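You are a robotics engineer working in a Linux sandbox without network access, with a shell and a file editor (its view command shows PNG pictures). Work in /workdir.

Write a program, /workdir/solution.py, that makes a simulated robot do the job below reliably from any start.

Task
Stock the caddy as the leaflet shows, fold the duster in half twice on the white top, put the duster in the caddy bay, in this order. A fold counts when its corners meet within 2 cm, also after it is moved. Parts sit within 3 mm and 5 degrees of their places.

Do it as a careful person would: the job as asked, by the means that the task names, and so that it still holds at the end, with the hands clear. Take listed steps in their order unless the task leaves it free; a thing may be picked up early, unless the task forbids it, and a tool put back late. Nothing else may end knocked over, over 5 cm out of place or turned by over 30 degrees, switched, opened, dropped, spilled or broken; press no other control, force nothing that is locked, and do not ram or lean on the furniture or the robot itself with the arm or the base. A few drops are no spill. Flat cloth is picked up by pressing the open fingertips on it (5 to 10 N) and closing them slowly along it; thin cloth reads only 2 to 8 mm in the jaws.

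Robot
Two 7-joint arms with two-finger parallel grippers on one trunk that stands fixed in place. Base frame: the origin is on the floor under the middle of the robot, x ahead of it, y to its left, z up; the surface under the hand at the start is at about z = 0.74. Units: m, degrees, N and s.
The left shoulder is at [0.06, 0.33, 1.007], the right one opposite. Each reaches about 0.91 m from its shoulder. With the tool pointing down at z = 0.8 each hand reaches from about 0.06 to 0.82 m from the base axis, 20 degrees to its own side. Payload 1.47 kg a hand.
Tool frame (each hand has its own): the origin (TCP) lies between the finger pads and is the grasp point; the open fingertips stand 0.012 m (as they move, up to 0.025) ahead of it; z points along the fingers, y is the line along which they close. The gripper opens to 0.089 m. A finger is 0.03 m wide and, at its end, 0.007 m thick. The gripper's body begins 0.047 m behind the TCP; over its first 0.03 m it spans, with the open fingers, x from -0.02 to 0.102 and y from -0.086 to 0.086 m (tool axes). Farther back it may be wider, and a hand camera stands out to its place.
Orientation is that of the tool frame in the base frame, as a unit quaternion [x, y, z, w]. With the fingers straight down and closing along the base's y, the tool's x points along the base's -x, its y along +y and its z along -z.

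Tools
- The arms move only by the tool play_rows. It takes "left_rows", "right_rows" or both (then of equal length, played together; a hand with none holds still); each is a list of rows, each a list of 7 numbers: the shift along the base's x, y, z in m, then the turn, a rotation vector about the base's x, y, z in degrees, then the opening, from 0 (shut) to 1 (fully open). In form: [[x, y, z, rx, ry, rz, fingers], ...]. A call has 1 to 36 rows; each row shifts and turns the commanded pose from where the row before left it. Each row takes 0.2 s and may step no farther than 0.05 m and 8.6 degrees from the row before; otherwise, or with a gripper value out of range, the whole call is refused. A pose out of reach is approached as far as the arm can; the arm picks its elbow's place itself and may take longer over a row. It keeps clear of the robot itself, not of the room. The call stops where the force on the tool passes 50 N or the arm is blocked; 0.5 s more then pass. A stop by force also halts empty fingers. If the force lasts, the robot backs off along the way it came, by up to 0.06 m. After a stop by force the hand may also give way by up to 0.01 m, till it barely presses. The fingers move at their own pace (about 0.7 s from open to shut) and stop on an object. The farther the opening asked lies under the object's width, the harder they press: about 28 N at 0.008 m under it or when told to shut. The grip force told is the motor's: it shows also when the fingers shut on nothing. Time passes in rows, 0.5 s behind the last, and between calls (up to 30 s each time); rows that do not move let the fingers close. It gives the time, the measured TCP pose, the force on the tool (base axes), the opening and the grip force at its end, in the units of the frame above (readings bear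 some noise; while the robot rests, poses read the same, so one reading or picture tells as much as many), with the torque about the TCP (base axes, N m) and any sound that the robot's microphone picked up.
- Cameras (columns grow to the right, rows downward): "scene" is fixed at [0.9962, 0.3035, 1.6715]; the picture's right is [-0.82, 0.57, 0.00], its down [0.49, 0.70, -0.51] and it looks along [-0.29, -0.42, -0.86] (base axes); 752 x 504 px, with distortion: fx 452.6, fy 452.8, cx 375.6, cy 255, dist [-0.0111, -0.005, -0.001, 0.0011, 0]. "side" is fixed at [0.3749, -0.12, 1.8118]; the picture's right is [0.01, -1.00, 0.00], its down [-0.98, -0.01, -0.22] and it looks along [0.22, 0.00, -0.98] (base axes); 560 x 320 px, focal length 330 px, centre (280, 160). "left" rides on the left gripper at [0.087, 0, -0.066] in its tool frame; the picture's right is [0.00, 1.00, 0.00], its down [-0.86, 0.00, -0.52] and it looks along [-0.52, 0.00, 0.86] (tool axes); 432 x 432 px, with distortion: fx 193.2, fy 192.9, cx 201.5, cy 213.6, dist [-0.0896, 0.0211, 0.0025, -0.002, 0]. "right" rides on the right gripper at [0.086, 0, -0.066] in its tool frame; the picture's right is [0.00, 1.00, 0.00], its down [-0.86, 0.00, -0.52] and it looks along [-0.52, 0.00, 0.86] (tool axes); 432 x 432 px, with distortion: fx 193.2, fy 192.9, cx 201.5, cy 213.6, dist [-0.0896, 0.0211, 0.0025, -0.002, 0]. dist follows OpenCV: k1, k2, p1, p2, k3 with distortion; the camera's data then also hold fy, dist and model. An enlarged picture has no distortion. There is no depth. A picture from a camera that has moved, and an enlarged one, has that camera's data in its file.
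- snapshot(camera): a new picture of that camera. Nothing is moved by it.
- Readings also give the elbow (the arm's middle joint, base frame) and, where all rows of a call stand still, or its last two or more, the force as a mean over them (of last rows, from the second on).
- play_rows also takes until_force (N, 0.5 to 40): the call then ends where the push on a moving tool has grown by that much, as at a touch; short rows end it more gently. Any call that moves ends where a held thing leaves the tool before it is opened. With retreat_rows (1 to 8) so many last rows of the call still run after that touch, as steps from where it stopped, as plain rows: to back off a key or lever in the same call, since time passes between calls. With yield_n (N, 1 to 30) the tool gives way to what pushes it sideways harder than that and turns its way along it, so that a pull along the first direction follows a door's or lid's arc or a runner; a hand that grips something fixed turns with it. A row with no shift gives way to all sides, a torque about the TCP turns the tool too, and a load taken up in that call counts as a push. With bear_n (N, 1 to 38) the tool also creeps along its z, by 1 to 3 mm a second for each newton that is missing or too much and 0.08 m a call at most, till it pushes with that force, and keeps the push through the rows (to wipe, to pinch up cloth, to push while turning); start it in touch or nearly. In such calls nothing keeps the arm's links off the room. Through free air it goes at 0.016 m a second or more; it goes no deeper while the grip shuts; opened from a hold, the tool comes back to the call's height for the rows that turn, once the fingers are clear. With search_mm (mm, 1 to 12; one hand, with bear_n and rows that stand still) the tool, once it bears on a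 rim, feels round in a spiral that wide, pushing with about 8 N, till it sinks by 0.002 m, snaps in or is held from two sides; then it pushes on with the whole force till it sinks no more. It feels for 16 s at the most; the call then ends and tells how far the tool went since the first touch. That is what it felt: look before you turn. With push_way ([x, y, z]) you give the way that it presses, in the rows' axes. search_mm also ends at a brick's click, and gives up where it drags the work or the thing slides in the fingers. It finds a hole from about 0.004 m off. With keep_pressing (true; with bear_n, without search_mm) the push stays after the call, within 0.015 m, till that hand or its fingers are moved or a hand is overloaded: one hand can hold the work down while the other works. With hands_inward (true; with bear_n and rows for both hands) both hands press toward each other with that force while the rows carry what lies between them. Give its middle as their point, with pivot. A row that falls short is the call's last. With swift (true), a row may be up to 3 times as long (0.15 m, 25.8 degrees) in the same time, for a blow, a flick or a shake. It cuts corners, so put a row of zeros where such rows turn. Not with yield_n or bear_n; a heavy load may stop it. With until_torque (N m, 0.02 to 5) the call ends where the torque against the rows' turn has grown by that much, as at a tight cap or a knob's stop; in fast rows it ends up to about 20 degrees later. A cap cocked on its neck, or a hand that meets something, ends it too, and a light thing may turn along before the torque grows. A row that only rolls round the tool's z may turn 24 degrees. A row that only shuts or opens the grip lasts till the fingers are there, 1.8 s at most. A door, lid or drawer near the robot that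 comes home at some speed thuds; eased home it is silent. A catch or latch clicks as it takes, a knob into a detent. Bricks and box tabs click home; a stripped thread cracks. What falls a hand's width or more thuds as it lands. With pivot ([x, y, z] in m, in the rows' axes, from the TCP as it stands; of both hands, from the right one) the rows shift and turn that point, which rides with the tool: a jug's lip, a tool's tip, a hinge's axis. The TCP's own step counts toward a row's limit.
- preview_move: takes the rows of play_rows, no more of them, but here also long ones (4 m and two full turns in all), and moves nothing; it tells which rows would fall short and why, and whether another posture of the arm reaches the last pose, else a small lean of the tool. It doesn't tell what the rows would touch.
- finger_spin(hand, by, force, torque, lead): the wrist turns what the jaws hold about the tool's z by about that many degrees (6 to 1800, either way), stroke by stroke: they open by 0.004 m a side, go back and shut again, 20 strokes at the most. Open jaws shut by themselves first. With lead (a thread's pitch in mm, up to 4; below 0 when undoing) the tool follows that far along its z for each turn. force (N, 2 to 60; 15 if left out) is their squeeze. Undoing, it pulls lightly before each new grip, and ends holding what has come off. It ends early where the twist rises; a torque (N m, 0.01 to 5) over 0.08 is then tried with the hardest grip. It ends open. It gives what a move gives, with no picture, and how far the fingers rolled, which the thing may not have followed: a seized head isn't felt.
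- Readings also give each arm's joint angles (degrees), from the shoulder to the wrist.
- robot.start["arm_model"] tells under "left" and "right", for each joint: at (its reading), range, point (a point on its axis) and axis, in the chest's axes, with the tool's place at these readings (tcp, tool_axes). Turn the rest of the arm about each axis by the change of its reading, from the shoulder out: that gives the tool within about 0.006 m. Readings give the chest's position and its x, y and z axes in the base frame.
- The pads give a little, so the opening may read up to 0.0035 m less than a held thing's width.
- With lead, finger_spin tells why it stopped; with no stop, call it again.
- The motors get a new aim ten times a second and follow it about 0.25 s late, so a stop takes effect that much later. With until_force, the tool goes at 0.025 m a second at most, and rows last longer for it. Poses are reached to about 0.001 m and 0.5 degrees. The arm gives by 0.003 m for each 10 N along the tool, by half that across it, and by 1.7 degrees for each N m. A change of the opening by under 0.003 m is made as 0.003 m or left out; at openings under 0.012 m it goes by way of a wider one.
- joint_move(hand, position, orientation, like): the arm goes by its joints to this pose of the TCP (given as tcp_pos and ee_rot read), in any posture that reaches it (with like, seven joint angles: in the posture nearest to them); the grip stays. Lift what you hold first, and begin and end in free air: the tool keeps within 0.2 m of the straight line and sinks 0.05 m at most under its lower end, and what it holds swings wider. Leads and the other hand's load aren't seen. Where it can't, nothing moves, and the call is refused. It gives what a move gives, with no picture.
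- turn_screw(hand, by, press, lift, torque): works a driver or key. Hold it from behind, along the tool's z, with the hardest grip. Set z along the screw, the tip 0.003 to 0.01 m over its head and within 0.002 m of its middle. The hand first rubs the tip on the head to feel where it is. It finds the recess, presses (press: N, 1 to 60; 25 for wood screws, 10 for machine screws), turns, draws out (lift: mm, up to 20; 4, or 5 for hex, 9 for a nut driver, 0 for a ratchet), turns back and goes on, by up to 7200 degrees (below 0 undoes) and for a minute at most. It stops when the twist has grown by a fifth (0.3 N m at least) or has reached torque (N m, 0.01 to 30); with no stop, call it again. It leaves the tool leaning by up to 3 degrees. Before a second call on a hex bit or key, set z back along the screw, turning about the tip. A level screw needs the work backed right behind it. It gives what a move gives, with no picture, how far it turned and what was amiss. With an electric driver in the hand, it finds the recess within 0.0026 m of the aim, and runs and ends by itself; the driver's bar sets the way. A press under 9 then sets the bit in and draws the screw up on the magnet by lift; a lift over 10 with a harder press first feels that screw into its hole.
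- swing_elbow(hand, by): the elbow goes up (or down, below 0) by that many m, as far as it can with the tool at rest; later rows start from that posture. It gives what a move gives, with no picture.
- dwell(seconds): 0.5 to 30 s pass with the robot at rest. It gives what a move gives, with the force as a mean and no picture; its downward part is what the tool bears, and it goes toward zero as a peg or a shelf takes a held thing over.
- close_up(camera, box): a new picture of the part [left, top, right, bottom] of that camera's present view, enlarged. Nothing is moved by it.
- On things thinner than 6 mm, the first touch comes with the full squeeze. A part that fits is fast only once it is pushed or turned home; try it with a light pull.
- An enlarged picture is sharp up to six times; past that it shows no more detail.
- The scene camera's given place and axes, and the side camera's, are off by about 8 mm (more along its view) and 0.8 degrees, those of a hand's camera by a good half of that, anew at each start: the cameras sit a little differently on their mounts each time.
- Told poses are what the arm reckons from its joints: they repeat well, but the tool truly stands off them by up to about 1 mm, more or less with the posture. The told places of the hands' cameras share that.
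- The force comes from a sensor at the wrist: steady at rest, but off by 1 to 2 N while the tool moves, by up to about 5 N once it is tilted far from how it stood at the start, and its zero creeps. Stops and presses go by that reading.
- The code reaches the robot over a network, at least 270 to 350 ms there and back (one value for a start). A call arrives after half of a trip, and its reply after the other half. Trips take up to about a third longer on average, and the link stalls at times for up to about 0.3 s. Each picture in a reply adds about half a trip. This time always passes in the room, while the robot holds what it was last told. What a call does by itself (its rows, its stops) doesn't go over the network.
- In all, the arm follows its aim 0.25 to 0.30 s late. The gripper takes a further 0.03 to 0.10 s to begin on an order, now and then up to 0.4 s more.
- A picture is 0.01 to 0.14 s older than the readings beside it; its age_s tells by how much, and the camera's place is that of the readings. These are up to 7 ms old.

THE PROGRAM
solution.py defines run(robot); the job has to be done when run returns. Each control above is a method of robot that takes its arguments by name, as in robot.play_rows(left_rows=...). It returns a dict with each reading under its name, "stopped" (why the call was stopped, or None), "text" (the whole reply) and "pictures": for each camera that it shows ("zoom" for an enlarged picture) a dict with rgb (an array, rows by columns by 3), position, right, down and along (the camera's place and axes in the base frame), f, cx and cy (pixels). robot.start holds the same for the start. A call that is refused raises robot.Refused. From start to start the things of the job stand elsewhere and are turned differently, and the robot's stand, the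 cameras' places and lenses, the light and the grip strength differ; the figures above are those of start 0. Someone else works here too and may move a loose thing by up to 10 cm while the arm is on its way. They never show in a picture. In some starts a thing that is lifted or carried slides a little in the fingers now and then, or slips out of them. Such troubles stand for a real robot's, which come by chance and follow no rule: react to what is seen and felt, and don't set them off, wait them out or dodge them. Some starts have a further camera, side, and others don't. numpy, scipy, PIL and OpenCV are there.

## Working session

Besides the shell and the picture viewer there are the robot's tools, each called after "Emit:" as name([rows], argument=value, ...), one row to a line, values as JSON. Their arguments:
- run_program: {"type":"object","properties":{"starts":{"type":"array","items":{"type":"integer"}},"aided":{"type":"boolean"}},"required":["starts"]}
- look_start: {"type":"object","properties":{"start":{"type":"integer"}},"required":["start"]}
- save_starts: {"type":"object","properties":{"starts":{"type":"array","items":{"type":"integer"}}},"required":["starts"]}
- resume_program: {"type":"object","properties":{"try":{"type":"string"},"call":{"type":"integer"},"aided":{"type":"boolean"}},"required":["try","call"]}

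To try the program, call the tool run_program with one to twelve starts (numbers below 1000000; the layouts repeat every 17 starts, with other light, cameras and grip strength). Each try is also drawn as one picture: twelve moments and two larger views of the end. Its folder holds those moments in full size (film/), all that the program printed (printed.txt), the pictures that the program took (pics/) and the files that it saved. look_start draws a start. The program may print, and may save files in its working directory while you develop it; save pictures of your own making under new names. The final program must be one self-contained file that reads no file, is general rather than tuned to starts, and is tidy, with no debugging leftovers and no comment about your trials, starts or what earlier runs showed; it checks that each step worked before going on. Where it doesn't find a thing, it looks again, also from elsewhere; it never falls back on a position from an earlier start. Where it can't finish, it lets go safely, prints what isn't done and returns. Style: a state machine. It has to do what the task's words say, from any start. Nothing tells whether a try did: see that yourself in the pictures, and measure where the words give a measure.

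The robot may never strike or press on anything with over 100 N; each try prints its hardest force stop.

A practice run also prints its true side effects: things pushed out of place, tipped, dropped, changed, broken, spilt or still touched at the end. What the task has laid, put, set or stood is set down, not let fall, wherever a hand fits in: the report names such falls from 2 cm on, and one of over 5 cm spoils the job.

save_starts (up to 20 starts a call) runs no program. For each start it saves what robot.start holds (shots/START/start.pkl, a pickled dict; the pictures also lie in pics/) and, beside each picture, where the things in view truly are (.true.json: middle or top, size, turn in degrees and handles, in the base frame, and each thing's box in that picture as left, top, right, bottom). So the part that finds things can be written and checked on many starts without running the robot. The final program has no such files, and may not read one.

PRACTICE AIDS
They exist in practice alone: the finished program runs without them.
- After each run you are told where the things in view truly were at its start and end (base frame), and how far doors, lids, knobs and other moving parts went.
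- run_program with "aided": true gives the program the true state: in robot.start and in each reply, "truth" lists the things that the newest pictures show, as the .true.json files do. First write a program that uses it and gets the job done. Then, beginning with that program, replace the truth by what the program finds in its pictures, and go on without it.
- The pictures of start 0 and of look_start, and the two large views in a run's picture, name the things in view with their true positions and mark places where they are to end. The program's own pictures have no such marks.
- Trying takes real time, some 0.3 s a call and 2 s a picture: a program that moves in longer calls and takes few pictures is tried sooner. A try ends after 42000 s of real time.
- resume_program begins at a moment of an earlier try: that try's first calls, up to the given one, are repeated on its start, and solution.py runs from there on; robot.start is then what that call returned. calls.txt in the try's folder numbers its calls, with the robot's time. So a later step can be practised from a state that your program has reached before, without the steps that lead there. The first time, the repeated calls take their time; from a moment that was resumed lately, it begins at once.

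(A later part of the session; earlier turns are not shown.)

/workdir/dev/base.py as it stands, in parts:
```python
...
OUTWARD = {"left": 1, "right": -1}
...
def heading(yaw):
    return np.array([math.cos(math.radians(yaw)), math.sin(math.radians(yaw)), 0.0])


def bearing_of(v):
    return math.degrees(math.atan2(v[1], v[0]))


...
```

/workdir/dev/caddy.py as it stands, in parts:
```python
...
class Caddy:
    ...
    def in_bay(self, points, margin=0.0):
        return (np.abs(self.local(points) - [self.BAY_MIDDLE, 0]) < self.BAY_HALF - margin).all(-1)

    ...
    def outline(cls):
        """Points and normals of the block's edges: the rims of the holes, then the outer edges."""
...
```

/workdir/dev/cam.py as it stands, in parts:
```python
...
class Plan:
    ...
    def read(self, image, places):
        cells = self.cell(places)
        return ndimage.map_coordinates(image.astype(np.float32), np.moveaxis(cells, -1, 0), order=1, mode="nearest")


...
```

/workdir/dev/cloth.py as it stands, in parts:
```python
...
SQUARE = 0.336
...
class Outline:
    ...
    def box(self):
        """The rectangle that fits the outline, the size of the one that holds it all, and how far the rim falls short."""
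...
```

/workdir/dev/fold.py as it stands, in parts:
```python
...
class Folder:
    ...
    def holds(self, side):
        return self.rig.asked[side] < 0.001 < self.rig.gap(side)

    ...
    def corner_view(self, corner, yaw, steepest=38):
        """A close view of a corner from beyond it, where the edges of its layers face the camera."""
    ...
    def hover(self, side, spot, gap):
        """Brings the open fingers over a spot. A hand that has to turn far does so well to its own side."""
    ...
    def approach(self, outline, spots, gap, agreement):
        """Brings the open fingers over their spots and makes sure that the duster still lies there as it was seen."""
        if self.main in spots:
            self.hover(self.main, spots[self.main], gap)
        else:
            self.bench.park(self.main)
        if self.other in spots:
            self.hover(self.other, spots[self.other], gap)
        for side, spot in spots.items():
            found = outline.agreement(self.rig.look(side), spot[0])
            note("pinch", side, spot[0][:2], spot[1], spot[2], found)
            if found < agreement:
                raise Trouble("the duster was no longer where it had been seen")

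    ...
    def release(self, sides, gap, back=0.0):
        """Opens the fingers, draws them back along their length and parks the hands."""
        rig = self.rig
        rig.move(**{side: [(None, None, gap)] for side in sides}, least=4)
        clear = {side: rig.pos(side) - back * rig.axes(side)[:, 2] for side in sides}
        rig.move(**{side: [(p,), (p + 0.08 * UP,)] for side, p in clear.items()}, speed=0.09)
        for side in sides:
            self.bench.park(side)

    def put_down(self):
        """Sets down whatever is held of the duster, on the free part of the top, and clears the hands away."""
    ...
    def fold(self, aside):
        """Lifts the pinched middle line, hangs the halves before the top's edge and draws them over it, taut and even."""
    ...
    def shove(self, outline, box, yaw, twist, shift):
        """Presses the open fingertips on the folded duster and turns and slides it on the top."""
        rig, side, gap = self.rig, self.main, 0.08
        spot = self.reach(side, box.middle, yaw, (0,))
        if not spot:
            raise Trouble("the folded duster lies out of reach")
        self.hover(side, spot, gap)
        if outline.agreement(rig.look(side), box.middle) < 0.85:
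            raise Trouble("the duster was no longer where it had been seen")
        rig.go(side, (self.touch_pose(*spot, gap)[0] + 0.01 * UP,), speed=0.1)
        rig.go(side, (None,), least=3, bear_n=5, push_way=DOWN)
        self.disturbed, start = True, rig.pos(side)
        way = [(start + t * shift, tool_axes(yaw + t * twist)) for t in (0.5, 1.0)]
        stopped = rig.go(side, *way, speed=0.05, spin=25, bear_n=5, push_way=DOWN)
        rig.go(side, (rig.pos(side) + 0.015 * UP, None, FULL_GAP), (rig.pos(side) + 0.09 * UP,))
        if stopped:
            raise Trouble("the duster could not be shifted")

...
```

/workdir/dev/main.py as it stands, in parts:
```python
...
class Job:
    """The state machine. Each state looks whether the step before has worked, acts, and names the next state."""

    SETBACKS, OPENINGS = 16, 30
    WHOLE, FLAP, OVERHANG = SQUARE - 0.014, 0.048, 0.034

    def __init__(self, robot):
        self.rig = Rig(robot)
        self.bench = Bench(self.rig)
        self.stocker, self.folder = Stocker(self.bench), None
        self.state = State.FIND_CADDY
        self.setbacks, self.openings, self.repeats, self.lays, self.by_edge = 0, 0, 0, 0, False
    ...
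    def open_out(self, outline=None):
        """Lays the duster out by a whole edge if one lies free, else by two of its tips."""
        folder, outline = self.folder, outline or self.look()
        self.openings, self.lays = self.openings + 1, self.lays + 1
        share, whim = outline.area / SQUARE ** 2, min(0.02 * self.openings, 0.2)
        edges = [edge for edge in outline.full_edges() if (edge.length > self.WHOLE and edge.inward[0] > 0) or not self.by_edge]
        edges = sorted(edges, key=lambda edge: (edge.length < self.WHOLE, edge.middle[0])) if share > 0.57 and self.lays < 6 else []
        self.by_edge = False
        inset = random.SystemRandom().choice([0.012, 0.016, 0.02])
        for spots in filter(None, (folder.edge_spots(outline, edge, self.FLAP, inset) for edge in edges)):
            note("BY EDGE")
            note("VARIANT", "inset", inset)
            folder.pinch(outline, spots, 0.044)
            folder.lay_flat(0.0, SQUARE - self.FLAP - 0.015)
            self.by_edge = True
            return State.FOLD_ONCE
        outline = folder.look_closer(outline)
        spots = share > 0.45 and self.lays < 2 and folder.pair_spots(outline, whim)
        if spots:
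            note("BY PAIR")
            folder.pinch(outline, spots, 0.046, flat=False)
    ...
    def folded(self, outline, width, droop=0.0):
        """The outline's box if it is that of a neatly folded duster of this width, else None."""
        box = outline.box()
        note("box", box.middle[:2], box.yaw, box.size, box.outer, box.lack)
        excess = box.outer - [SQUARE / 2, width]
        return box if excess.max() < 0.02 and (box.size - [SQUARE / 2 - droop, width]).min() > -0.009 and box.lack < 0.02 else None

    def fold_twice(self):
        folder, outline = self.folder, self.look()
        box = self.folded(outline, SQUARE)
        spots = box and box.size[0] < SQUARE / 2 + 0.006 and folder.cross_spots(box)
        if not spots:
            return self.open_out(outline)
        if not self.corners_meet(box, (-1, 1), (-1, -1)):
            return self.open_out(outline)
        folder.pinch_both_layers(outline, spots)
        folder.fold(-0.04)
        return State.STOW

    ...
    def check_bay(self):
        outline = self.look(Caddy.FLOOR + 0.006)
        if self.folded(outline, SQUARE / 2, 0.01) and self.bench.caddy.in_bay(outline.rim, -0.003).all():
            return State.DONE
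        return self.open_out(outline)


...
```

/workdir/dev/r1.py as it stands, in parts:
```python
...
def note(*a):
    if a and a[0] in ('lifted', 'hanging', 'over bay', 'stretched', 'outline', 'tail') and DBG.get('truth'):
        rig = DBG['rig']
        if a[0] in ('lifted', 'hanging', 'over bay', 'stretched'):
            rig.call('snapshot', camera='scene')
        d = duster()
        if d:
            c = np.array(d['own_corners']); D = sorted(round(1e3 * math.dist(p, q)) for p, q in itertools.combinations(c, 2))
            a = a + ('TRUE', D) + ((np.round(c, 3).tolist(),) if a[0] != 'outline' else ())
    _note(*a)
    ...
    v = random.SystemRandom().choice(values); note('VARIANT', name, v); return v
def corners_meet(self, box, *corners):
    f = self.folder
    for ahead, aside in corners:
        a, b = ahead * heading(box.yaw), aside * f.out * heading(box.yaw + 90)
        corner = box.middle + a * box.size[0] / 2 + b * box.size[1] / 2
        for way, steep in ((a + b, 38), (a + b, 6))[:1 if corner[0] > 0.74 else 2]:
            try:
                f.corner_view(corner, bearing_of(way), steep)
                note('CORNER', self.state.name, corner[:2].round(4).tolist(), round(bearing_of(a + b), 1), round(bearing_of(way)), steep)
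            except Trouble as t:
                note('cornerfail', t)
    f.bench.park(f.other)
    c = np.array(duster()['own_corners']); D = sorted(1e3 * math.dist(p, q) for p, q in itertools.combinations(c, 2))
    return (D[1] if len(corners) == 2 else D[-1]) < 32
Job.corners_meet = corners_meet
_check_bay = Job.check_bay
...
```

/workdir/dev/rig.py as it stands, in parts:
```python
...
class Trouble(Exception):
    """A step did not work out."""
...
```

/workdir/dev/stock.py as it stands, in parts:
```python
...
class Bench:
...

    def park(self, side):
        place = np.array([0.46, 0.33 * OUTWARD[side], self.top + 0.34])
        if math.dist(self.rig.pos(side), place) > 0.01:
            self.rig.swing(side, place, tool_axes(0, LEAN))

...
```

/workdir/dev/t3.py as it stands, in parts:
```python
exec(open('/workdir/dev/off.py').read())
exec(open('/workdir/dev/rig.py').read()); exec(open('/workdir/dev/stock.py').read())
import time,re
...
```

View /workdir/v/a.png

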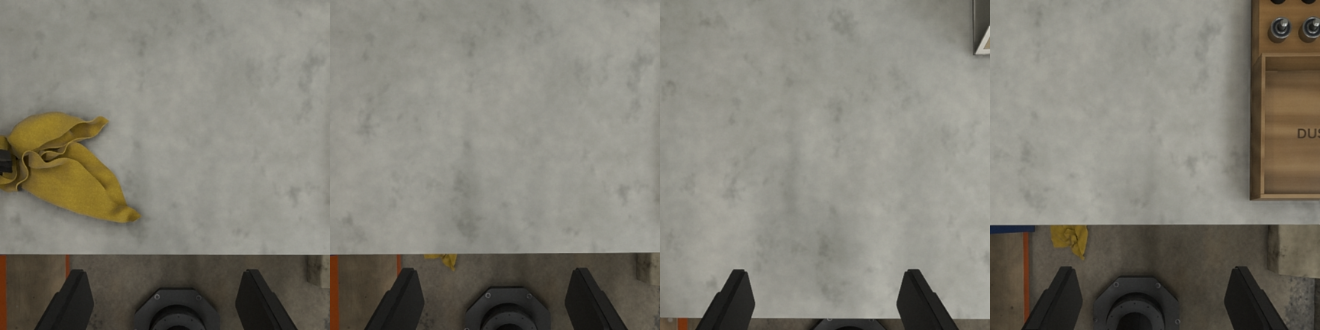

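```bash
cd /workdir/dev; python3 - <<'E'
s=open('stock.py').read()
s=s.replace('''    def park(self, side):
        place = np.array([0.46, 0.33 * OUTWARD[side], self.top + 0.34])
''','''    def park(self, side, over_top=False):
        """Takes a hand out of the way, to the side or, while something may still cling to it, to a place over the top."""
        x, y = (0.63, 0.37) if over_top else (0.46, 0.33)
        place = np.array([x, y * OUTWARD[side], self.top + 0.34])
''')
open('stock.py','w').write(s)
s=open('fold.py').read()
s=s.replace('''        for side in sides:
            self.bench.park(side)

    def put_down''','''        for side in sides:
            self.bench.park(side, over_top=True)

    def put_down''')
s=s.replace('''        if self.main in spots:
            self.hover(self.main, spots[self.main], gap)
        else:
            self.bench.park(self.main)
        if self.other in spots:
            self.hover(self.other, spots[self.other], gap)
''','''        if not self.holds(self.other):
            self.bench.park(self.other)
        if self.main in spots:
            self.hover(self.main, spots[self.main], gap)
        else:
            self.bench.park(self.main)
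        if self.other in spots:
            self.hover(self.other, spots[self.other], gap)
''')
s=s.replace('''            raise Trouble("the folded duster lies out of reach")
''','''            raise Trouble("the folded duster lies out of reach")
        self.bench.park(self.other)
''')
open('fold.py','w').write(s)
s=open('main.py').read()
s=s.replace("SETBACKS, OPENINGS = 16, 30","SETBACKS, OPENINGS = 24, 80")
s=s.replace("        inset = random.SystemRandom().choice([0.012, 0.016, 0.02])\n","").replace("self.FLAP, inset)","self.FLAP, 0.016)").replace('            note("VARIANT", "inset", inset)\n','')
s=s.replace("folder.fold(-0.04)","folder.fold(-0.05)")
s=s.replace("""        if self.folded(outline, SQUARE / 2, 0.01) and self.bench.caddy.in_bay(outline.rim, -0.003).all():
""","""        box = self.folded(outline, SQUARE / 2, 0.01)
        if box and self.bench.caddy.in_bay(outline.rim, -0.003).all() and self.corners_meet(box, (-1, 1)):
""")
open('main.py','w').write(s)
s=open('r1.py').read()
a=s.index("def corners_meet"); b=s.index("Job.corners_meet")
s=s[:a]+'''def corners_meet(self, box, *corners):
    f = self.folder
    for ahead, aside in corners:
        a, b = ahead * heading(box.yaw), aside * f.out * heading(box.yaw + 90)
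        corner = box.middle + a * box.size[0] / 2 + b * box.size[1] / 2
        for way, steep in ((a + b, 54), (a + b, 34)):
            try:
                f.corner_view(corner, bearing_of(way), steep)
                note('CORNER', self.state.name, corner[:2].round(4).tolist(), round(bearing_of(a + b), 1), round(bearing_of(way)), steep)
            except Trouble as t:
                note('cornerfail', t)
    f.bench.park(f.other); f.bench.park(f.main)
    return True
'''+s[b:]
s=s.replace("+ ((np.round(c, 3).tolist(),) if a[0] != 'outline' else ())","+ (np.round(1e3 * (c - [0.4965, 0, 0.74])).astype(int).tolist(),)")
open('r1.py','w').write(s)
E
grep -n "def corner_view" -A9 fold.py; ./go 0 0 OPEN_OUT 22 1; df -h /workdir | tail -1
```

```text
111:    def corner_view(self, corner, yaw, steepest=38):
112-        """A close view of a corner from beyond it, where the edges of its layers face the camera."""
113-        corner = at_height(corner, self.bench.top)
114-        side, idle = (self.other, self.main)[::1 if (corner[1] - self.centre) * self.out > -0.03 else -1]
115-        poses = [eye_pose(corner + 0.2 * turn(angle * heading(yaw + 90)) @ UP, yaw, 26 - angle) for angle in range(steepest, -30, -4)]
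116-        self.bench.park(idle)
117-        self.bench.travel(*next((pose for pose in poses if self.rig.slack(side, *pose) > 0.005), poses[-1]), FULL_GAP, side)
118-        return self.rig.look(side, around(corner - 0.015 * heading(yaw), 0.06))
119-
120-    def touch_pose(self, place, yaw, lean, gap):
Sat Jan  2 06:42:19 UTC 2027
/dev/vda        252G  6.5G   75G   8% /
```

Emit:
run_program(starts=[42,43,44,45,46,47,48,49,50,51,52,53], aided=true)

```text
start 42: the program ran to its end; ended at 2521 s after 998 calls; force stops 0; side effects: none; picture: runs/065_start42/film.png
truly, at the start (base frame, m): spare capacitor middle [0.588, -0.136, 0.766], turned -88.0 degrees; spare capacitor middle [0.623, -0.209, 0.766], turned -94.0 degrees; spare capacitor middle [0.583, -0.075, 0.766], turned -66.0 degrees; spare capacitor middle [0.655, -0.052, 0.766], turned -114.0 degrees; spare capacitor middle [0.739, -0.106, 0.766], turned -76.0 degrees; spare bearing middle [0.534, -0.13, 0.745], turned -76.0 degrees; spare bearing middle [0.717, -0.041, 0.745], turned -115.0 degrees; spare bearing middle [0.748, 0.026, 0.745], turned -65.0 degrees; rubber bobbin middle [0.541, 0.033, 0.753], turned -64.0 degrees; rubber bobbin middle [0.757, -0.169, 0.753], turned -66.0 degrees; duster middle [0.671, 0.211, 0.761], its own corners [[0.72, 0.25, 0.741], [0.786, 0.159, 0.742], [0.646, 0.246, 0.792], [0.588, 0.315, 0.744]], 22% lying open; white top top [0.845, -0.065, 0.74], turned -90.0 degrees; caddy bay top [0.649, -0.375, 0.746], turned -90.0 degrees
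truly, at the end (base frame, m): spare capacitor middle [0.857, -0.278, 0.772], turned -98.0 degrees; spare capacitor middle [0.857, -0.375, 0.772], turned -100.0 degrees; spare capacitor middle [0.857, -0.423, 0.772], turned -77.0 degrees; spare capacitor middle [0.857, -0.472, 0.772], turned -124.0 degrees; spare capacitor middle [0.857, -0.327, 0.772], turned -82.0 degrees; spare bearing middle [0.799, -0.279, 0.773], turned -88.0 degrees; spare bearing middle [0.799, -0.375, 0.773], turned -130.0 degrees; spare bearing middle [0.798, -0.327, 0.773], turned -76.0 degrees; rubber bobbin middle [0.799, -0.422, 0.781], turned -75.0 degrees; rubber bobbin middle [0.799, -0.47, 0.781], turned -75.0 degrees; duster middle [0.599, 0.191, 0.752], its own corners [[0.699, 0.246, 0.748], [0.527, 0.095, 0.741], [0.609, 0.048, 0.741], [0.673, 0.169, 0.754]], 33% lying open; white top top [0.845, -0.065, 0.74], turned -90.0 degrees; caddy bay top [0.65, -0.375, 0.746], turned -90.0 degrees; wooden caddy middle [0.71, -0.375, 0.769], turned -90.0 degrees
STOCK: a part was no longer where it had been seen
FOLD_TWICE: the fingers did not get hold of both layers
FOLD_TWICE: the fingers did not get hold of both layers
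FOLD_TWICE: the fingers did not get hold of both layers
Not done: the duster is not folded twice and in the bay.

start 43: the program ran to its end; ended at 2310 s after 921 calls; force stops 0; side effects: none; picture: runs/065_start43/film.png
truly, at the start (base frame, m): spare capacitor middle [0.556, -0.219, 0.766], turned -99.0 degrees; spare capacitor middle [0.62, -0.219, 0.766], turned -94.0 degrees; spare capacitor middle [0.706, -0.058, 0.766], turned -105.0 degrees; spare capacitor middle [0.63, -0.08, 0.766], turned -93.0 degrees; spare capacitor middle [0.81, -0.203, 0.766], turned -104.0 degrees; spare bearing middle [0.554, -0.125, 0.745], turned -76.0 degrees; spare bearing middle [0.753, -0.141, 0.745], turned -80.0 degrees; spare bearing middle [0.656, -0.144, 0.745], turned -94.0 degrees; rubber bobbin middle [0.595, -0.02, 0.753], turned -90.0 degrees; rubber bobbin middle [0.685, -0.212, 0.753], turned -97.0 degrees; duster middle [0.671, 0.211, 0.761], its own corners [[0.72, 0.25, 0.741], [0.786, 0.159, 0.742], [0.646, 0.246, 0.792], [0.588, 0.315, 0.744]], 22% lying open; white top top [0.845, -0.065, 0.74], turned -90.0 degrees; caddy bay top [0.649, -0.375, 0.746], turned -90.0 degrees
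truly, at the end (base frame, m): spare capacitor middle [0.857, -0.375, 0.772], turned -101.0 degrees; spare capacitor middle [0.857, -0.424, 0.772], turned -97.0 degrees; spare capacitor middle [0.857, -0.328, 0.772], turned -117.0 degrees; spare capacitor middle [0.857, -0.472, 0.772], turned -106.0 degrees; spare capacitor middle [0.856, -0.278, 0.772], turned -108.0 degrees; spare bearing middle [0.799, -0.279, 0.773], turned -88.0 degrees; spare bearing middle [0.799, -0.376, 0.773], turned -90.0 degrees; spare bearing middle [0.798, -0.327, 0.773], turned -102.0 degrees; rubber bobbin middle [0.799, -0.423, 0.781], turned -104.0 degrees; rubber bobbin middle [0.798, -0.471, 0.781], turned -37.0 degrees; duster middle [0.769, 0.105, 0.747], its own corners [[0.781, -0.067, 0.741], [0.62, 0.096, 0.751], [0.802, 0.321, 0.741], [0.717, 0.052, 0.777]], 44% lying open; white top top [0.845, -0.065, 0.74], turned -90.0 degrees; caddy bay top [0.649, -0.375, 0.746], turned -90.0 degrees; wooden caddy middle [0.71, -0.375, 0.769], turned -90.0 degrees
Not done: the duster is not folded twice and in the bay.

start 44: the program ran to its end; ended at 2431 s after 987 calls; force stops 0; side effects: none; picture: runs/065_start44/film.png
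truly, at the start (base frame, m): spare capacitor middle [0.572, -0.195, 0.766], turned -98.0 degrees; spare capacitor middle [0.757, -0.123, 0.766], turned -105.0 degrees; spare capacitor middle [0.549, -0.072, 0.766], turned -66.0 degrees; spare capacitor middle [0.635, 0.04, 0.766], turned -106.0 degrees; spare capacitor middle [0.709, -0.127, 0.766], turned -91.0 degrees; spare bearing middle [0.56, -0.139, 0.745], turned -72.0 degrees; spare bearing middle [0.645, -0.141, 0.745], turned -124.0 degrees; spare bearing middle [0.724, -0.056, 0.745], turned -74.0 degrees; rubber bobbin middle [0.646, -0.024, 0.753], turned -84.0 degrees; rubber bobbin middle [0.807, -0.126, 0.753], turned -99.0 degrees; duster middle [0.671, 0.211, 0.761], its own corners [[0.72, 0.25, 0.741], [0.786, 0.159, 0.742], [0.646, 0.246, 0.792], [0.588, 0.315, 0.744]], 22% lying open; white top top [0.845, -0.065, 0.74], turned -90.0 degrees; caddy bay top [0.649, -0.375, 0.746], turned -90.0 degrees
truly, at the end (base frame, m): spare capacitor middle [0.857, -0.422, 0.772], turned -107.0 degrees; spare capacitor middle [0.858, -0.471, 0.772], turned -112.0 degrees; spare capacitor middle [0.857, -0.279, 0.772], turned -78.0 degrees; spare capacitor middle [0.857, -0.327, 0.772], turned -124.0 degrees; spare capacitor middle [0.857, -0.375, 0.772], turned -98.0 degrees; spare bearing middle [0.799, -0.279, 0.773], turned -82.0 degrees; spare bearing middle [0.799, -0.327, 0.773], turned -133.0 degrees; spare bearing middle [0.799, -0.375, 0.773], turned -87.0 degrees; rubber bobbin middle [0.799, -0.422, 0.781], turned -98.0 degrees; rubber bobbin middle [0.799, -0.471, 0.781], turned -104.0 degrees; duster middle [0.707, 0.1, 0.744], its own corners [[0.507, 0.0, 0.741], [0.806, -0.073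, 0.744], [0.759, 0.225, 0.741], [0.652, 0.272, 0.745]], 68% lying open; white top top [0.845, -0.065, 0.74], turned -90.0 degrees; caddy bay top [0.65, -0.375, 0.746], turned -90.0 degrees; wooden caddy middle [0.711, -0.375, 0.769], turned -90.0 degrees
FOLD_TWICE: the fingers did not get hold of both layers
in bay 1073.5
FOLD_TWICE: the fingers did not get hold of both layers
Not done: the duster is not folded twice and in the bay.

start 45: the program ran to its end; ended at 2432 s after 960 calls; force stops 0; side effects: none; picture: runs/065_start45/film.png
truly, at the start (base frame, m): spare capacitor middle [0.596, -0.123, 0.766], turned -112.0 degrees; spare capacitor middle [0.619, -0.211, 0.766], turned -123.0 degrees; spare capacitor middle [0.541, -0.205, 0.766], turned -72.0 degrees; spare capacitor middle [0.664, 0.048, 0.766], turned -122.0 degrees; spare capacitor middle [0.733, -0.141, 0.766], turned -78.0 degrees; spare bearing middle [0.534, -0.131, 0.745], turned -95.0 degrees; spare bearing middle [0.728, -0.028, 0.745], turned -54.0 degrees; spare bearing middle [0.654, -0.125, 0.745], turned -88.0 degrees; rubber bobbin middle [0.645, -0.041, 0.753], turned -110.0 degrees; rubber bobbin middle [0.72, -0.203, 0.753], turned -109.0 degrees; duster middle [0.671, 0.211, 0.761], its own corners [[0.72, 0.25, 0.741], [0.786, 0.159, 0.742], [0.646, 0.246, 0.792], [0.588, 0.315, 0.744]], 22% lying open; white top top [0.845, -0.065, 0.74], turned -90.0 degrees; caddy bay top [0.649, -0.375, 0.746], turned -90.0 degrees
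truly, at the end (base frame, m): spare capacitor middle [0.857, -0.278, 0.772], turned -123.0 degrees; spare capacitor middle [0.857, -0.326, 0.772], turned -131.0 degrees; spare capacitor middle [0.857, -0.47, 0.772], turned -81.0 degrees; spare capacitor middle [0.857, -0.374, 0.772], turned -140.0 degrees; spare capacitor middle [0.857, -0.423, 0.772], turned -84.0 degrees; spare bearing middle [0.799, -0.326, 0.773], turned -106.0 degrees; spare bearing middle [0.799, -0.374, 0.773], turned -69.0 degrees; spare bearing middle [0.798, -0.278, 0.773], turned -99.0 degrees; rubber bobbin middle [0.799, -0.47, 0.781], turned -121.0 degrees; rubber bobbin middle [0.798, -0.422, 0.781], turned -117.0 degrees; duster middle [0.675, 0.01, 0.743], its own corners [[0.528, -0.16, 0.745], [0.724, -0.147, 0.746], [0.734, 0.176, 0.745], [0.525, 0.176, 0.744]], 80% lying open; white top top [0.845, -0.065, 0.74], turned -90.0 degrees; caddy bay top [0.65, -0.375, 0.746], turned -90.0 degrees; wooden caddy middle [0.71, -0.375, 0.769], turned -90.0 degrees
FOLD_TWICE: the fingers did not get hold of both layers
FOLD_TWICE: the fingers did not get hold of both layers
FOLD_TWICE: the fingers did not get hold of both layers
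FOLD_TWICE: the fingers did not get hold of both layers
Not done: the duster is not folded twice and in the bay.

start 46: the program ran to its end; ended at 2334 s after 920 calls; force stops 0; side effects: none; picture: runs/065_start46/film.png
truly, at the start (base frame, m): spare capacitor middle [0.626, -0.135, 0.766], turned -100.0 degrees; spare capacitor middle [0.628, -0.212, 0.766], turned -128.0 degrees; spare capacitor middle [0.555, -0.073, 0.766], turned -95.0 degrees; spare capacitor middle [0.648, -0.006, 0.766], turned -81.0 degrees; spare capacitor middle [0.695, -0.151, 0.766], turned -104.0 degrees; spare bearing middle [0.534, -0.127, 0.745], turned -100.0 degrees; spare bearing middle [0.745, -0.012, 0.745], turned -65.0 degrees; spare bearing middle [0.631, -0.071, 0.745], turned -94.0 degrees; rubber bobbin middle [0.561, -0.013, 0.753], turned -84.0 degrees; rubber bobbin middle [0.768, -0.165, 0.753], turned -124.0 degrees; duster middle [0.671, 0.211, 0.761], its own corners [[0.72, 0.25, 0.741], [0.786, 0.159, 0.742], [0.646, 0.246, 0.792], [0.588, 0.315, 0.744]], 22% lying open; white top top [0.845, -0.065, 0.74], turned -90.0 degrees; caddy bay top [0.649, -0.375, 0.746], turned -90.0 degrees
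truly, at the end (base frame, m): spare capacitor middle [0.857, -0.279, 0.772], turned -108.0 degrees; spare capacitor middle [0.857, -0.375, 0.772], turned -135.0 degrees; spare capacitor middle [0.857, -0.423, 0.772], turned -108.0 degrees; spare capacitor middle [0.856, -0.327, 0.772], turned -95.0 degrees; spare capacitor middle [0.857, -0.471, 0.772], turned -111.0 degrees; spare bearing middle [0.799, -0.279, 0.773], turned -113.0 degrees; spare bearing middle [0.799, -0.375, 0.773], turned -79.0 degrees; spare bearing middle [0.798, -0.327, 0.773], turned -108.0 degrees; rubber bobbin middle [0.798, -0.423, 0.781], turned -104.0 degrees; rubber bobbin middle [0.799, -0.472, 0.781], turned -133.0 degrees; duster middle [0.725, 0.08, 0.745], its own corners [[0.686, -0.113, 0.741], [0.711, 0.037, 0.751], [0.753, 0.257, 0.755], [0.538, 0.12, 0.757]], 65% lying open; white top top [0.845, -0.065, 0.74], turned -90.0 degrees; caddy bay top [0.65, -0.375, 0.746], turned -90.0 degrees; wooden caddy middle [0.71, -0.375, 0.769], turned -90.0 degrees
in bay 711.2
FOLD_TWICE: the fingers did not get hold of both layers
Not done: the duster is not folded twice and in the bay.

start 47: the program ran to its end; ended at 2683 s after 1068 calls; force stops 0; side effects: none; picture: runs/065_start47/film.png
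truly, at the start (base frame, m): spare capacitor middle [0.55, -0.203, 0.766], turned -97.0 degrees; spare capacitor middle [0.642, -0.153, 0.766], turned -94.0 degrees; spare capacitor middle [0.526, -0.056, 0.766], turned -86.0 degrees; spare capacitor middle [0.688, 0.065, 0.766], turned -92.0 degrees; spare capacitor middle [0.758, -0.186, 0.766], turned -87.0 degrees; spare bearing middle [0.572, -0.149, 0.745], turned -81.0 degrees; spare bearing middle [0.757, -0.111, 0.745], turned -69.0 degrees; spare bearing middle [0.651, -0.095, 0.745], turned -98.0 degrees; rubber bobbin middle [0.576, 0.038, 0.753], turned -71.0 degrees; rubber bobbin middle [0.697, -0.164, 0.753], turned -87.0 degrees; duster middle [0.671, 0.211, 0.761], its own corners [[0.72, 0.25, 0.741], [0.786, 0.159, 0.742], [0.646, 0.246, 0.792], [0.588, 0.315, 0.744]], 22% lying open; white top top [0.845, -0.065, 0.74], turned -90.0 degrees; caddy bay top [0.649, -0.375, 0.746], turned -90.0 degrees
truly, at the end (base frame, m): spare capacitor middle [0.857, -0.423, 0.772], turned -106.0 degrees; spare capacitor middle [0.857, -0.375, 0.772], turned -100.0 degrees; spare capacitor middle [0.857, -0.471, 0.772], turned -104.0 degrees; spare capacitor middle [0.857, -0.327, 0.772], turned -110.0 degrees; spare capacitor middle [0.857, -0.279, 0.772], turned -93.0 degrees; spare bearing middle [0.799, -0.279, 0.773], turned -90.0 degrees; spare bearing middle [0.799, -0.374, 0.773], turned -76.0 degrees; spare bearing middle [0.799, -0.326, 0.773], turned -108.0 degrees; rubber bobbin middle [0.798, -0.471, 0.781], turned -86.0 degrees; rubber bobbin middle [0.799, -0.422, 0.781], turned -98.0 degrees; duster middle [0.766, 0.021, 0.749], its own corners [[0.759, 0.197, 0.741], [0.785, -0.07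, 0.747], [0.578, -0.075, 0.745], [0.789, -0.051, 0.756]], 35% lying open; white top top [0.845, -0.065, 0.74], turned -90.0 degrees; caddy bay top [0.65, -0.375, 0.746], turned -90.0 degrees; wooden caddy middle [0.71, -0.375, 0.769], turned -90.0 degrees
FOLD_TWICE: the fingers did not get hold of both layers
FOLD_TWICE: a pose was not reached
FOLD_TWICE: the fingers did not get hold of both layers
in bay 1776.2
FOLD_TWICE: the fingers did not get hold of both layers
Not done: the duster is not folded twice and in the bay.

start 48: the program ran to its end; ended at 2518 s after 1103 calls; force stops 0; side effects: duster on the floor; picture: runs/065_start48/film.png
truly, at the start (base frame, m): spare capacitor middle [0.552, -0.203, 0.766], turned -100.0 degrees; spare capacitor middle [0.628, -0.201, 0.766], turned -102.0 degrees; spare capacitor middle [0.653, -0.119, 0.766], turned -87.0 degrees; spare capacitor middle [0.656, 0.033, 0.766], turned -95.0 degrees; spare capacitor middle [0.713, -0.129, 0.766], turned -98.0 degrees; spare bearing middle [0.582, -0.145, 0.745], turned -76.0 degrees; spare bearing middle [0.719, -0.061, 0.745], turned -113.0 degrees; spare bearing middle [0.657, -0.068, 0.745], turned -64.0 degrees; rubber bobbin middle [0.568, -0.008, 0.753], turned -118.0 degrees; rubber bobbin middle [0.698, -0.202, 0.753], turned -98.0 degrees; duster middle [0.671, 0.211, 0.761], its own corners [[0.72, 0.25, 0.741], [0.786, 0.159, 0.742], [0.646, 0.246, 0.792], [0.588, 0.315, 0.744]], 22% lying open; white top top [0.845, -0.065, 0.74], turned -90.0 degrees; caddy bay top [0.649, -0.375, 0.746], turned -90.0 degrees
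truly, at the end (base frame, m): spare capacitor middle [0.857, -0.472, 0.772], turned -136.0 degrees; spare capacitor middle [0.857, -0.375, 0.772], turned -111.0 degrees; spare capacitor middle [0.857, -0.279, 0.772], turned -96.0 degrees; spare capacitor middle [0.857, -0.327, 0.772], turned -111.0 degrees; spare capacitor middle [0.857, -0.424, 0.772], turned -106.0 degrees; spare bearing middle [0.799, -0.279, 0.773], turned -85.0 degrees; spare bearing middle [0.799, -0.327, 0.773], turned -126.0 degrees; spare bearing middle [0.799, -0.375, 0.773], turned -77.0 degrees; rubber bobbin middle [0.799, -0.471, 0.781], turned -135.0 degrees; rubber bobbin middle [0.799, -0.422, 0.781], turned -105.0 degrees; duster middle [0.524, 0.071, 0.015], its own corners [[0.442, 0.198, 0.038], [0.592, -0.032, 0.001], [0.537, -0.096, 0.001], [0.501, 0.108, 0.003]], 27% lying open; white top top [0.845, -0.065, 0.74], turned -90.0 degrees; caddy bay top [0.65, -0.375, 0.746], turned -90.0 degrees; wooden caddy middle [0.71, -0.375, 0.769], turned -90.0 degrees
STOCK: something slipped out of the fingers
STOCK: the fingers did not close on the part
FOLD_TWICE: the fingers did not get hold of both layers
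FOLD_TWICE: the fingers did not get hold of both layers
in bay 1915.1
FOLD_ONCE: the duster was not found
FOLD_ONCE: the duster was not found
OPEN_OUT: the duster was not found
OPEN_OUT: the duster was not found
OPEN_OUT: the duster was not found
OPEN_OUT: the duster was not found
OPEN_OUT: the duster was not found
OPEN_OUT: the duster was not found
OPEN_OUT: the duster was not found
OPEN_OUT: the duster was not found
OPEN_OUT: the duster was not found
OPEN_OUT: the duster was not found
OPEN_OUT: the duster was not found
OPEN_OUT: the duster was not found
OPEN_OUT: the duster was not found
OPEN_OUT: the duster was not found
OPEN_OUT: the duster was not found
OPEN_OUT: the duster was not found
OPEN_OUT: the duster was not found
OPEN_OUT: the duster was not found
OPEN_OUT: the duster was not found
OPEN_OUT: the duster was not found
Not done: the duster is not folded twice and in the bay.

start 49: the program ran to its end; ended at 1713 s after 763 calls; force stops 0; side effects: duster on the floor; picture: runs/065_start49/film.png
truly, at the start (base frame, m): spare capacitor middle [0.549, -0.18, 0.766], turned -81.0 degrees; spare capacitor middle [0.623, -0.212, 0.766], turned -97.0 degrees; spare capacitor middle [0.572, -0.08, 0.766], turned -71.0 degrees; spare capacitor middle [0.648, -0.065, 0.766], turned -79.0 degrees; spare capacitor middle [0.717, -0.15, 0.766], turned -108.0 degrees; spare bearing middle [0.539, -0.13, 0.745], turned -90.0 degrees; spare bearing middle [0.646, -0.133, 0.745], turned -81.0 degrees; spare bearing middle [0.736, 0.015, 0.745], turned -97.0 degrees; rubber bobbin middle [0.547, -0.019, 0.753], turned -89.0 degrees; rubber bobbin middle [0.784, -0.167, 0.753], turned -115.0 degrees; duster middle [0.671, 0.211, 0.761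], its own corners [[0.72, 0.25, 0.741], [0.786, 0.159, 0.742], [0.646, 0.246, 0.792], [0.588, 0.315, 0.744]], 22% lying open; white top top [0.845, -0.065, 0.74], turned -90.0 degrees; caddy bay top [0.649, -0.375, 0.746], turned -90.0 degrees
truly, at the end (base frame, m): spare capacitor middle [0.857, -0.327, 0.772], turned -88.0 degrees; spare capacitor middle [0.857, -0.279, 0.772], turned -104.0 degrees; spare capacitor middle [0.857, -0.375, 0.772], turned -81.0 degrees; spare capacitor middle [0.857, -0.471, 0.772], turned -94.0 degrees; spare capacitor middle [0.857, -0.423, 0.772], turned -114.0 degrees; spare bearing middle [0.799, -0.327, 0.773], turned -104.0 degrees; spare bearing middle [0.799, -0.278, 0.773], turned -89.0 degrees; spare bearing middle [0.799, -0.375, 0.773], turned -108.0 degrees; rubber bobbin middle [0.798, -0.422, 0.781], turned -106.0 degrees; rubber bobbin middle [0.799, -0.471, 0.781], turned -122.0 degrees; duster middle [0.449, 0.033, 0.009], its own corners [[0.577, 0.051, 0.002], [0.554, 0.036, 0.017], [0.416, 0.005, 0.052], [0.373, 0.021, 0.003]], 25% lying open; white top top [0.845, -0.065, 0.74], turned -90.0 degrees; caddy bay top [0.65, -0.375, 0.746], turned -90.0 degrees; wooden caddy middle [0.711, -0.375, 0.769], turned -90.0 degrees
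STOW: the duster was not found
STOW: the duster was not found
STOW: the duster was not found
OPEN_OUT: the duster was not found
OPEN_OUT: the duster was not found
OPEN_OUT: the duster was not found
OPEN_OUT: the duster was not found
OPEN_OUT: the duster was not found
OPEN_OUT: the duster was not found
OPEN_OUT: the duster was not found
OPEN_OUT: the duster was not found
OPEN_OUT: the duster was not found
OPEN_OUT: the duster was not found
OPEN_OUT: the duster was not found
OPEN_OUT: the duster was not found
OPEN_OUT: the duster was not found
OPEN_OUT: the duster was not found
OPEN_OUT: the duster was not found
OPEN_OUT: the duster was not found
OPEN_OUT: the duster was not found
OPEN_OUT: the duster was not found
OPEN_OUT: the duster was not found
OPEN_OUT: the duster was not found
OPEN_OUT: the duster was not found
Not done: the duster is not folded twice and in the bay.

start 50: the program ran to its end; ended at 2446 s after 983 calls; force stops 0; side effects: none; picture: runs/065_start50/film.png
truly, at the start (base frame, m): spare capacitor middle [0.656, -0.096, 0.766], turned -75.0 degrees; spare capacitor middle [0.649, -0.203, 0.766], turned -90.0 degrees; spare capacitor middle [0.693, -0.012, 0.766], turned -108.0 degrees; spare capacitor middle [0.675, 0.042, 0.766], turned -58.0 degrees; spare capacitor middle [0.707, -0.139, 0.766], turned -62.0 degrees; spare bearing middle [0.555, -0.141, 0.745], turned -88.0 degrees; spare bearing middle [0.62, -0.151, 0.745], turned -77.0 degrees; spare bearing middle [0.719, -0.071, 0.745], turned -111.0 degrees; rubber bobbin middle [0.588, -0.086, 0.753], turned -58.0 degrees; rubber bobbin middle [0.81, -0.178, 0.753], turned -115.0 degrees; duster middle [0.671, 0.211, 0.761], its own corners [[0.72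, 0.25, 0.741], [0.786, 0.159, 0.742], [0.646, 0.246, 0.792], [0.588, 0.315, 0.744]], 22% lying open; white top top [0.845, -0.065, 0.74], turned -90.0 degrees; caddy bay top [0.649, -0.375, 0.746], turned -90.0 degrees
truly, at the end (base frame, m): spare capacitor middle [0.857, -0.327, 0.772], turned -86.0 degrees; spare capacitor middle [0.857, -0.375, 0.772], turned -98.0 degrees; spare capacitor middle [0.857, -0.423, 0.772], turned -119.0 degrees; spare capacitor middle [0.857, -0.278, 0.772], turned -74.0 degrees; spare capacitor middle [0.857, -0.471, 0.772], turned -68.0 degrees; spare bearing middle [0.798, -0.278, 0.773], turned -100.0 degrees; spare bearing middle [0.798, -0.374, 0.773], turned -83.0 degrees; spare bearing middle [0.799, -0.326, 0.773], turned -123.0 degrees; rubber bobbin middle [0.798, -0.47, 0.781], turned -73.0 degrees; rubber bobbin middle [0.798, -0.423, 0.781], turned -124.0 degrees; duster middle [0.768, 0.115, 0.749], its own corners [[0.754, 0.267, 0.758], [0.774, 0.073, 0.741], [0.847, -0.059, 0.741], [0.62, 0.151, 0.741]], 38% lying open; white top top [0.845, -0.065, 0.74], turned -90.0 degrees; caddy bay top [0.649, -0.375, 0.746], turned -90.0 degrees; wooden caddy middle [0.71, -0.375, 0.769], turned -90.0 degrees
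in bay 948.6
FOLD_TWICE: the fingers did not get hold of both layers
Not done: the duster is not folded twice and in the bay.

start 51: the program ran to its end; ended at 2187 s after 876 calls; force stops 0; side effects: none; picture: runs/065_start51/film.png
truly, at the start (base frame, m): spare capacitor middle [0.53, -0.204, 0.766], turned -77.0 degrees; spare capacitor middle [0.597, -0.179, 0.766], turned -100.0 degrees; spare capacitor middle [0.543, -0.076, 0.766], turned -68.0 degrees; spare capacitor middle [0.641, 0.015, 0.766], turned -92.0 degrees; spare capacitor middle [0.717, -0.109, 0.766], turned -126.0 degrees; spare bearing middle [0.538, -0.142, 0.745], turned -66.0 degrees; spare bearing middle [0.692, -0.05, 0.745], turned -89.0 degrees; spare bearing middle [0.626, -0.114, 0.745], turned -80.0 degrees; rubber bobbin middle [0.56, -0.011, 0.753], turned -83.0 degrees; rubber bobbin middle [0.682, -0.19, 0.753], turned -89.0 degrees; duster middle [0.671, 0.211, 0.761], its own corners [[0.72, 0.25, 0.741], [0.786, 0.159, 0.742], [0.646, 0.246, 0.792], [0.588, 0.315, 0.744]], 22% lying open; white top top [0.845, -0.065, 0.74], turned -90.0 degrees; caddy bay top [0.649, -0.375, 0.746], turned -90.0 degrees
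truly, at the end (base frame, m): spare capacitor middle [0.857, -0.472, 0.772], turned -82.0 degrees; spare capacitor middle [0.857, -0.423, 0.772], turned -106.0 degrees; spare capacitor middle [0.857, -0.375, 0.772], turned -81.0 degrees; spare capacitor middle [0.857, -0.279, 0.772], turned -108.0 degrees; spare capacitor middle [0.857, -0.327, 0.772], turned -135.0 degrees; spare bearing middle [0.799, -0.375, 0.773], turned -160.0 degrees; spare bearing middle [0.799, -0.326, 0.773], turned -104.0 degrees; spare bearing middle [0.799, -0.278, 0.773], turned -91.0 degrees; rubber bobbin middle [0.798, -0.422, 0.781], turned -103.0 degrees; rubber bobbin middle [0.798, -0.471, 0.781], turned -97.0 degrees; duster middle [0.674, 0.015, 0.743], its own corners [[0.525, 0.188, 0.741], [0.527, -0.144, 0.752], [0.74, -0.156, 0.742], [0.727, 0.157, 0.744]], 81% lying open; white top top [0.845, -0.065, 0.74], turned -90.0 degrees; caddy bay top [0.65, -0.375, 0.746], turned -90.0 degrees; wooden caddy middle [0.71, -0.375, 0.769], turned -90.0 degrees
STOCK: the fingers did not close on the part
Not done: the duster is not folded twice and in the bay.

start 52: the program ran to its end; ended at 2497 s after 1007 calls; force stops 0; side effects: none; picture: runs/065_start52/film.png
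truly, at the start (base frame, m): spare capacitor middle [0.579, -0.215, 0.766], turned -86.0 degrees; spare capacitor middle [0.614, -0.169, 0.766], turned -72.0 degrees; spare capacitor middle [0.562, -0.079, 0.766], turned -84.0 degrees; spare capacitor middle [0.717, 0.067, 0.766], turned -66.0 degrees; spare capacitor middle [0.699, -0.122, 0.766], turned -102.0 degrees; spare bearing middle [0.687, -0.037, 0.745], turned -79.0 degrees; spare bearing middle [0.759, -0.164, 0.745], turned -69.0 degrees; spare bearing middle [0.75, 0.007, 0.745], turned -61.0 degrees; rubber bobbin middle [0.647, 0.057, 0.753], turned -66.0 degrees; rubber bobbin middle [0.703, -0.19, 0.753], turned -94.0 degrees; duster middle [0.671, 0.211, 0.761], its own corners [[0.72, 0.25, 0.741], [0.786, 0.159, 0.742], [0.646, 0.246, 0.792], [0.588, 0.315, 0.744]], 22% lying open; white top top [0.845, -0.065, 0.74], turned -90.0 degrees; caddy bay top [0.649, -0.375, 0.746], turned -90.0 degrees; wooden caddy middle [0.71, -0.375, 0.769], turned -90.0 degrees
truly, at the end (base frame, m): spare capacitor middle [0.857, -0.374, 0.772], turned -96.0 degrees; spare capacitor middle [0.857, -0.471, 0.772], turned -78.0 degrees; spare capacitor middle [0.857, -0.422, 0.772], turned -96.0 degrees; spare capacitor middle [0.857, -0.279, 0.772], turned -82.0 degrees; spare capacitor middle [0.857, -0.327, 0.772], turned -110.0 degrees; spare bearing middle [0.799, -0.374, 0.773], turned -88.0 degrees; spare bearing middle [0.799, -0.278, 0.773], turned -77.0 degrees; spare bearing middle [0.798, -0.326, 0.773], turned -72.0 degrees; rubber bobbin middle [0.799, -0.47, 0.781], turned -84.0 degrees; rubber bobbin middle [0.798, -0.422, 0.781], turned -105.0 degrees; duster middle [0.751, 0.109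, 0.746], its own corners [[0.643, 0.033, 0.741], [0.764, 0.326, 0.741], [0.602, 0.15, 0.741], [0.779, -0.069, 0.741]], 44% lying open; white top top [0.845, -0.065, 0.74], turned -90.0 degrees; caddy bay top [0.65, -0.375, 0.746], turned -90.0 degrees; wooden caddy middle [0.71, -0.375, 0.769], turned -90.0 degrees
STOCK: a part was no longer where it had been seen
FOLD_TWICE: the fingers did not get hold of both layers
FOLD_TWICE: the fingers did not get hold of both layers
OPEN_OUT: something slipped out of the fingers
FOLD_TWICE: the fingers did not get hold of both layers
FOLD_TWICE: the fingers did not get hold of both layers
Not done: the duster is not folded twice and in the bay.

start 53: the program ran to its end; ended at 2372 s after 986 calls; force stops 0; side effects: none; picture: runs/065_start53/film.png
truly, at the start (base frame, m): spare capacitor middle [0.63, -0.081, 0.766], turned -117.0 degrees; spare capacitor middle [0.622, -0.154, 0.766], turned -89.0 degrees; spare capacitor middle [0.704, -0.001, 0.766], turned -84.0 degrees; spare capacitor middle [0.651, 0.044, 0.766], turned -57.0 degrees; spare capacitor middle [0.758, -0.216, 0.766], turned -73.0 degrees; spare bearing middle [0.546, -0.13, 0.745], turned -67.0 degrees; spare bearing middle [0.695, -0.066, 0.745], turned -104.0 degrees; spare bearing middle [0.767, -0.116, 0.745], turned -64.0 degrees; rubber bobbin middle [0.574, -0.046, 0.753], turned -102.0 degrees; rubber bobbin middle [0.702, -0.204, 0.753], turned -101.0 degrees; duster middle [0.671, 0.211, 0.761], its own corners [[0.72, 0.25, 0.741], [0.786, 0.159, 0.742], [0.646, 0.246, 0.792], [0.588, 0.315, 0.744]], 22% lying open; white top top [0.845, -0.065, 0.74], turned -90.0 degrees; caddy bay top [0.649, -0.375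, 0.746], turned -90.0 degrees; wooden caddy middle [0.71, -0.375, 0.769], turned -90.0 degrees
truly, at the end (base frame, m): spare capacitor middle [0.858, -0.472, 0.772], turned -113.0 degrees; spare capacitor middle [0.857, -0.376, 0.772], turned -96.0 degrees; spare capacitor middle [0.857, -0.424, 0.772], turned -97.0 degrees; spare capacitor middle [0.857, -0.279, 0.772], turned -73.0 degrees; spare capacitor middle [0.858, -0.327, 0.772], turned -78.0 degrees; spare bearing middle [0.799, -0.278, 0.773], turned -76.0 degrees; spare bearing middle [0.799, -0.326, 0.773], turned -116.0 degrees; spare bearing middle [0.799, -0.376, 0.773], turned -71.0 degrees; rubber bobbin middle [0.799, -0.471, 0.781], turned -100.0 degrees; rubber bobbin middle [0.799, -0.423, 0.781], turned -105.0 degrees; duster middle [0.714, 0.056, 0.745], its own corners [[0.542, 0.169, 0.741], [0.659, -0.133, 0.751], [0.678, -0.028, 0.745], [0.768, 0.232, 0.742]], 63% lying open; white top top [0.845, -0.065, 0.74], turned -90.0 degrees; caddy bay top [0.65, -0.375, 0.746], turned -90.0 degrees; wooden caddy middle [0.711, -0.375, 0.769], turned -90.0 degrees
STOCK: a capacitor would not go into its place
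STOCK: something slipped out of the fingers
FOLD_TWICE: the fingers did not get hold of both layers
FOLD_TWICE: the fingers did not get hold of both layers
Not done: the duster is not folded twice and in the bay.
```

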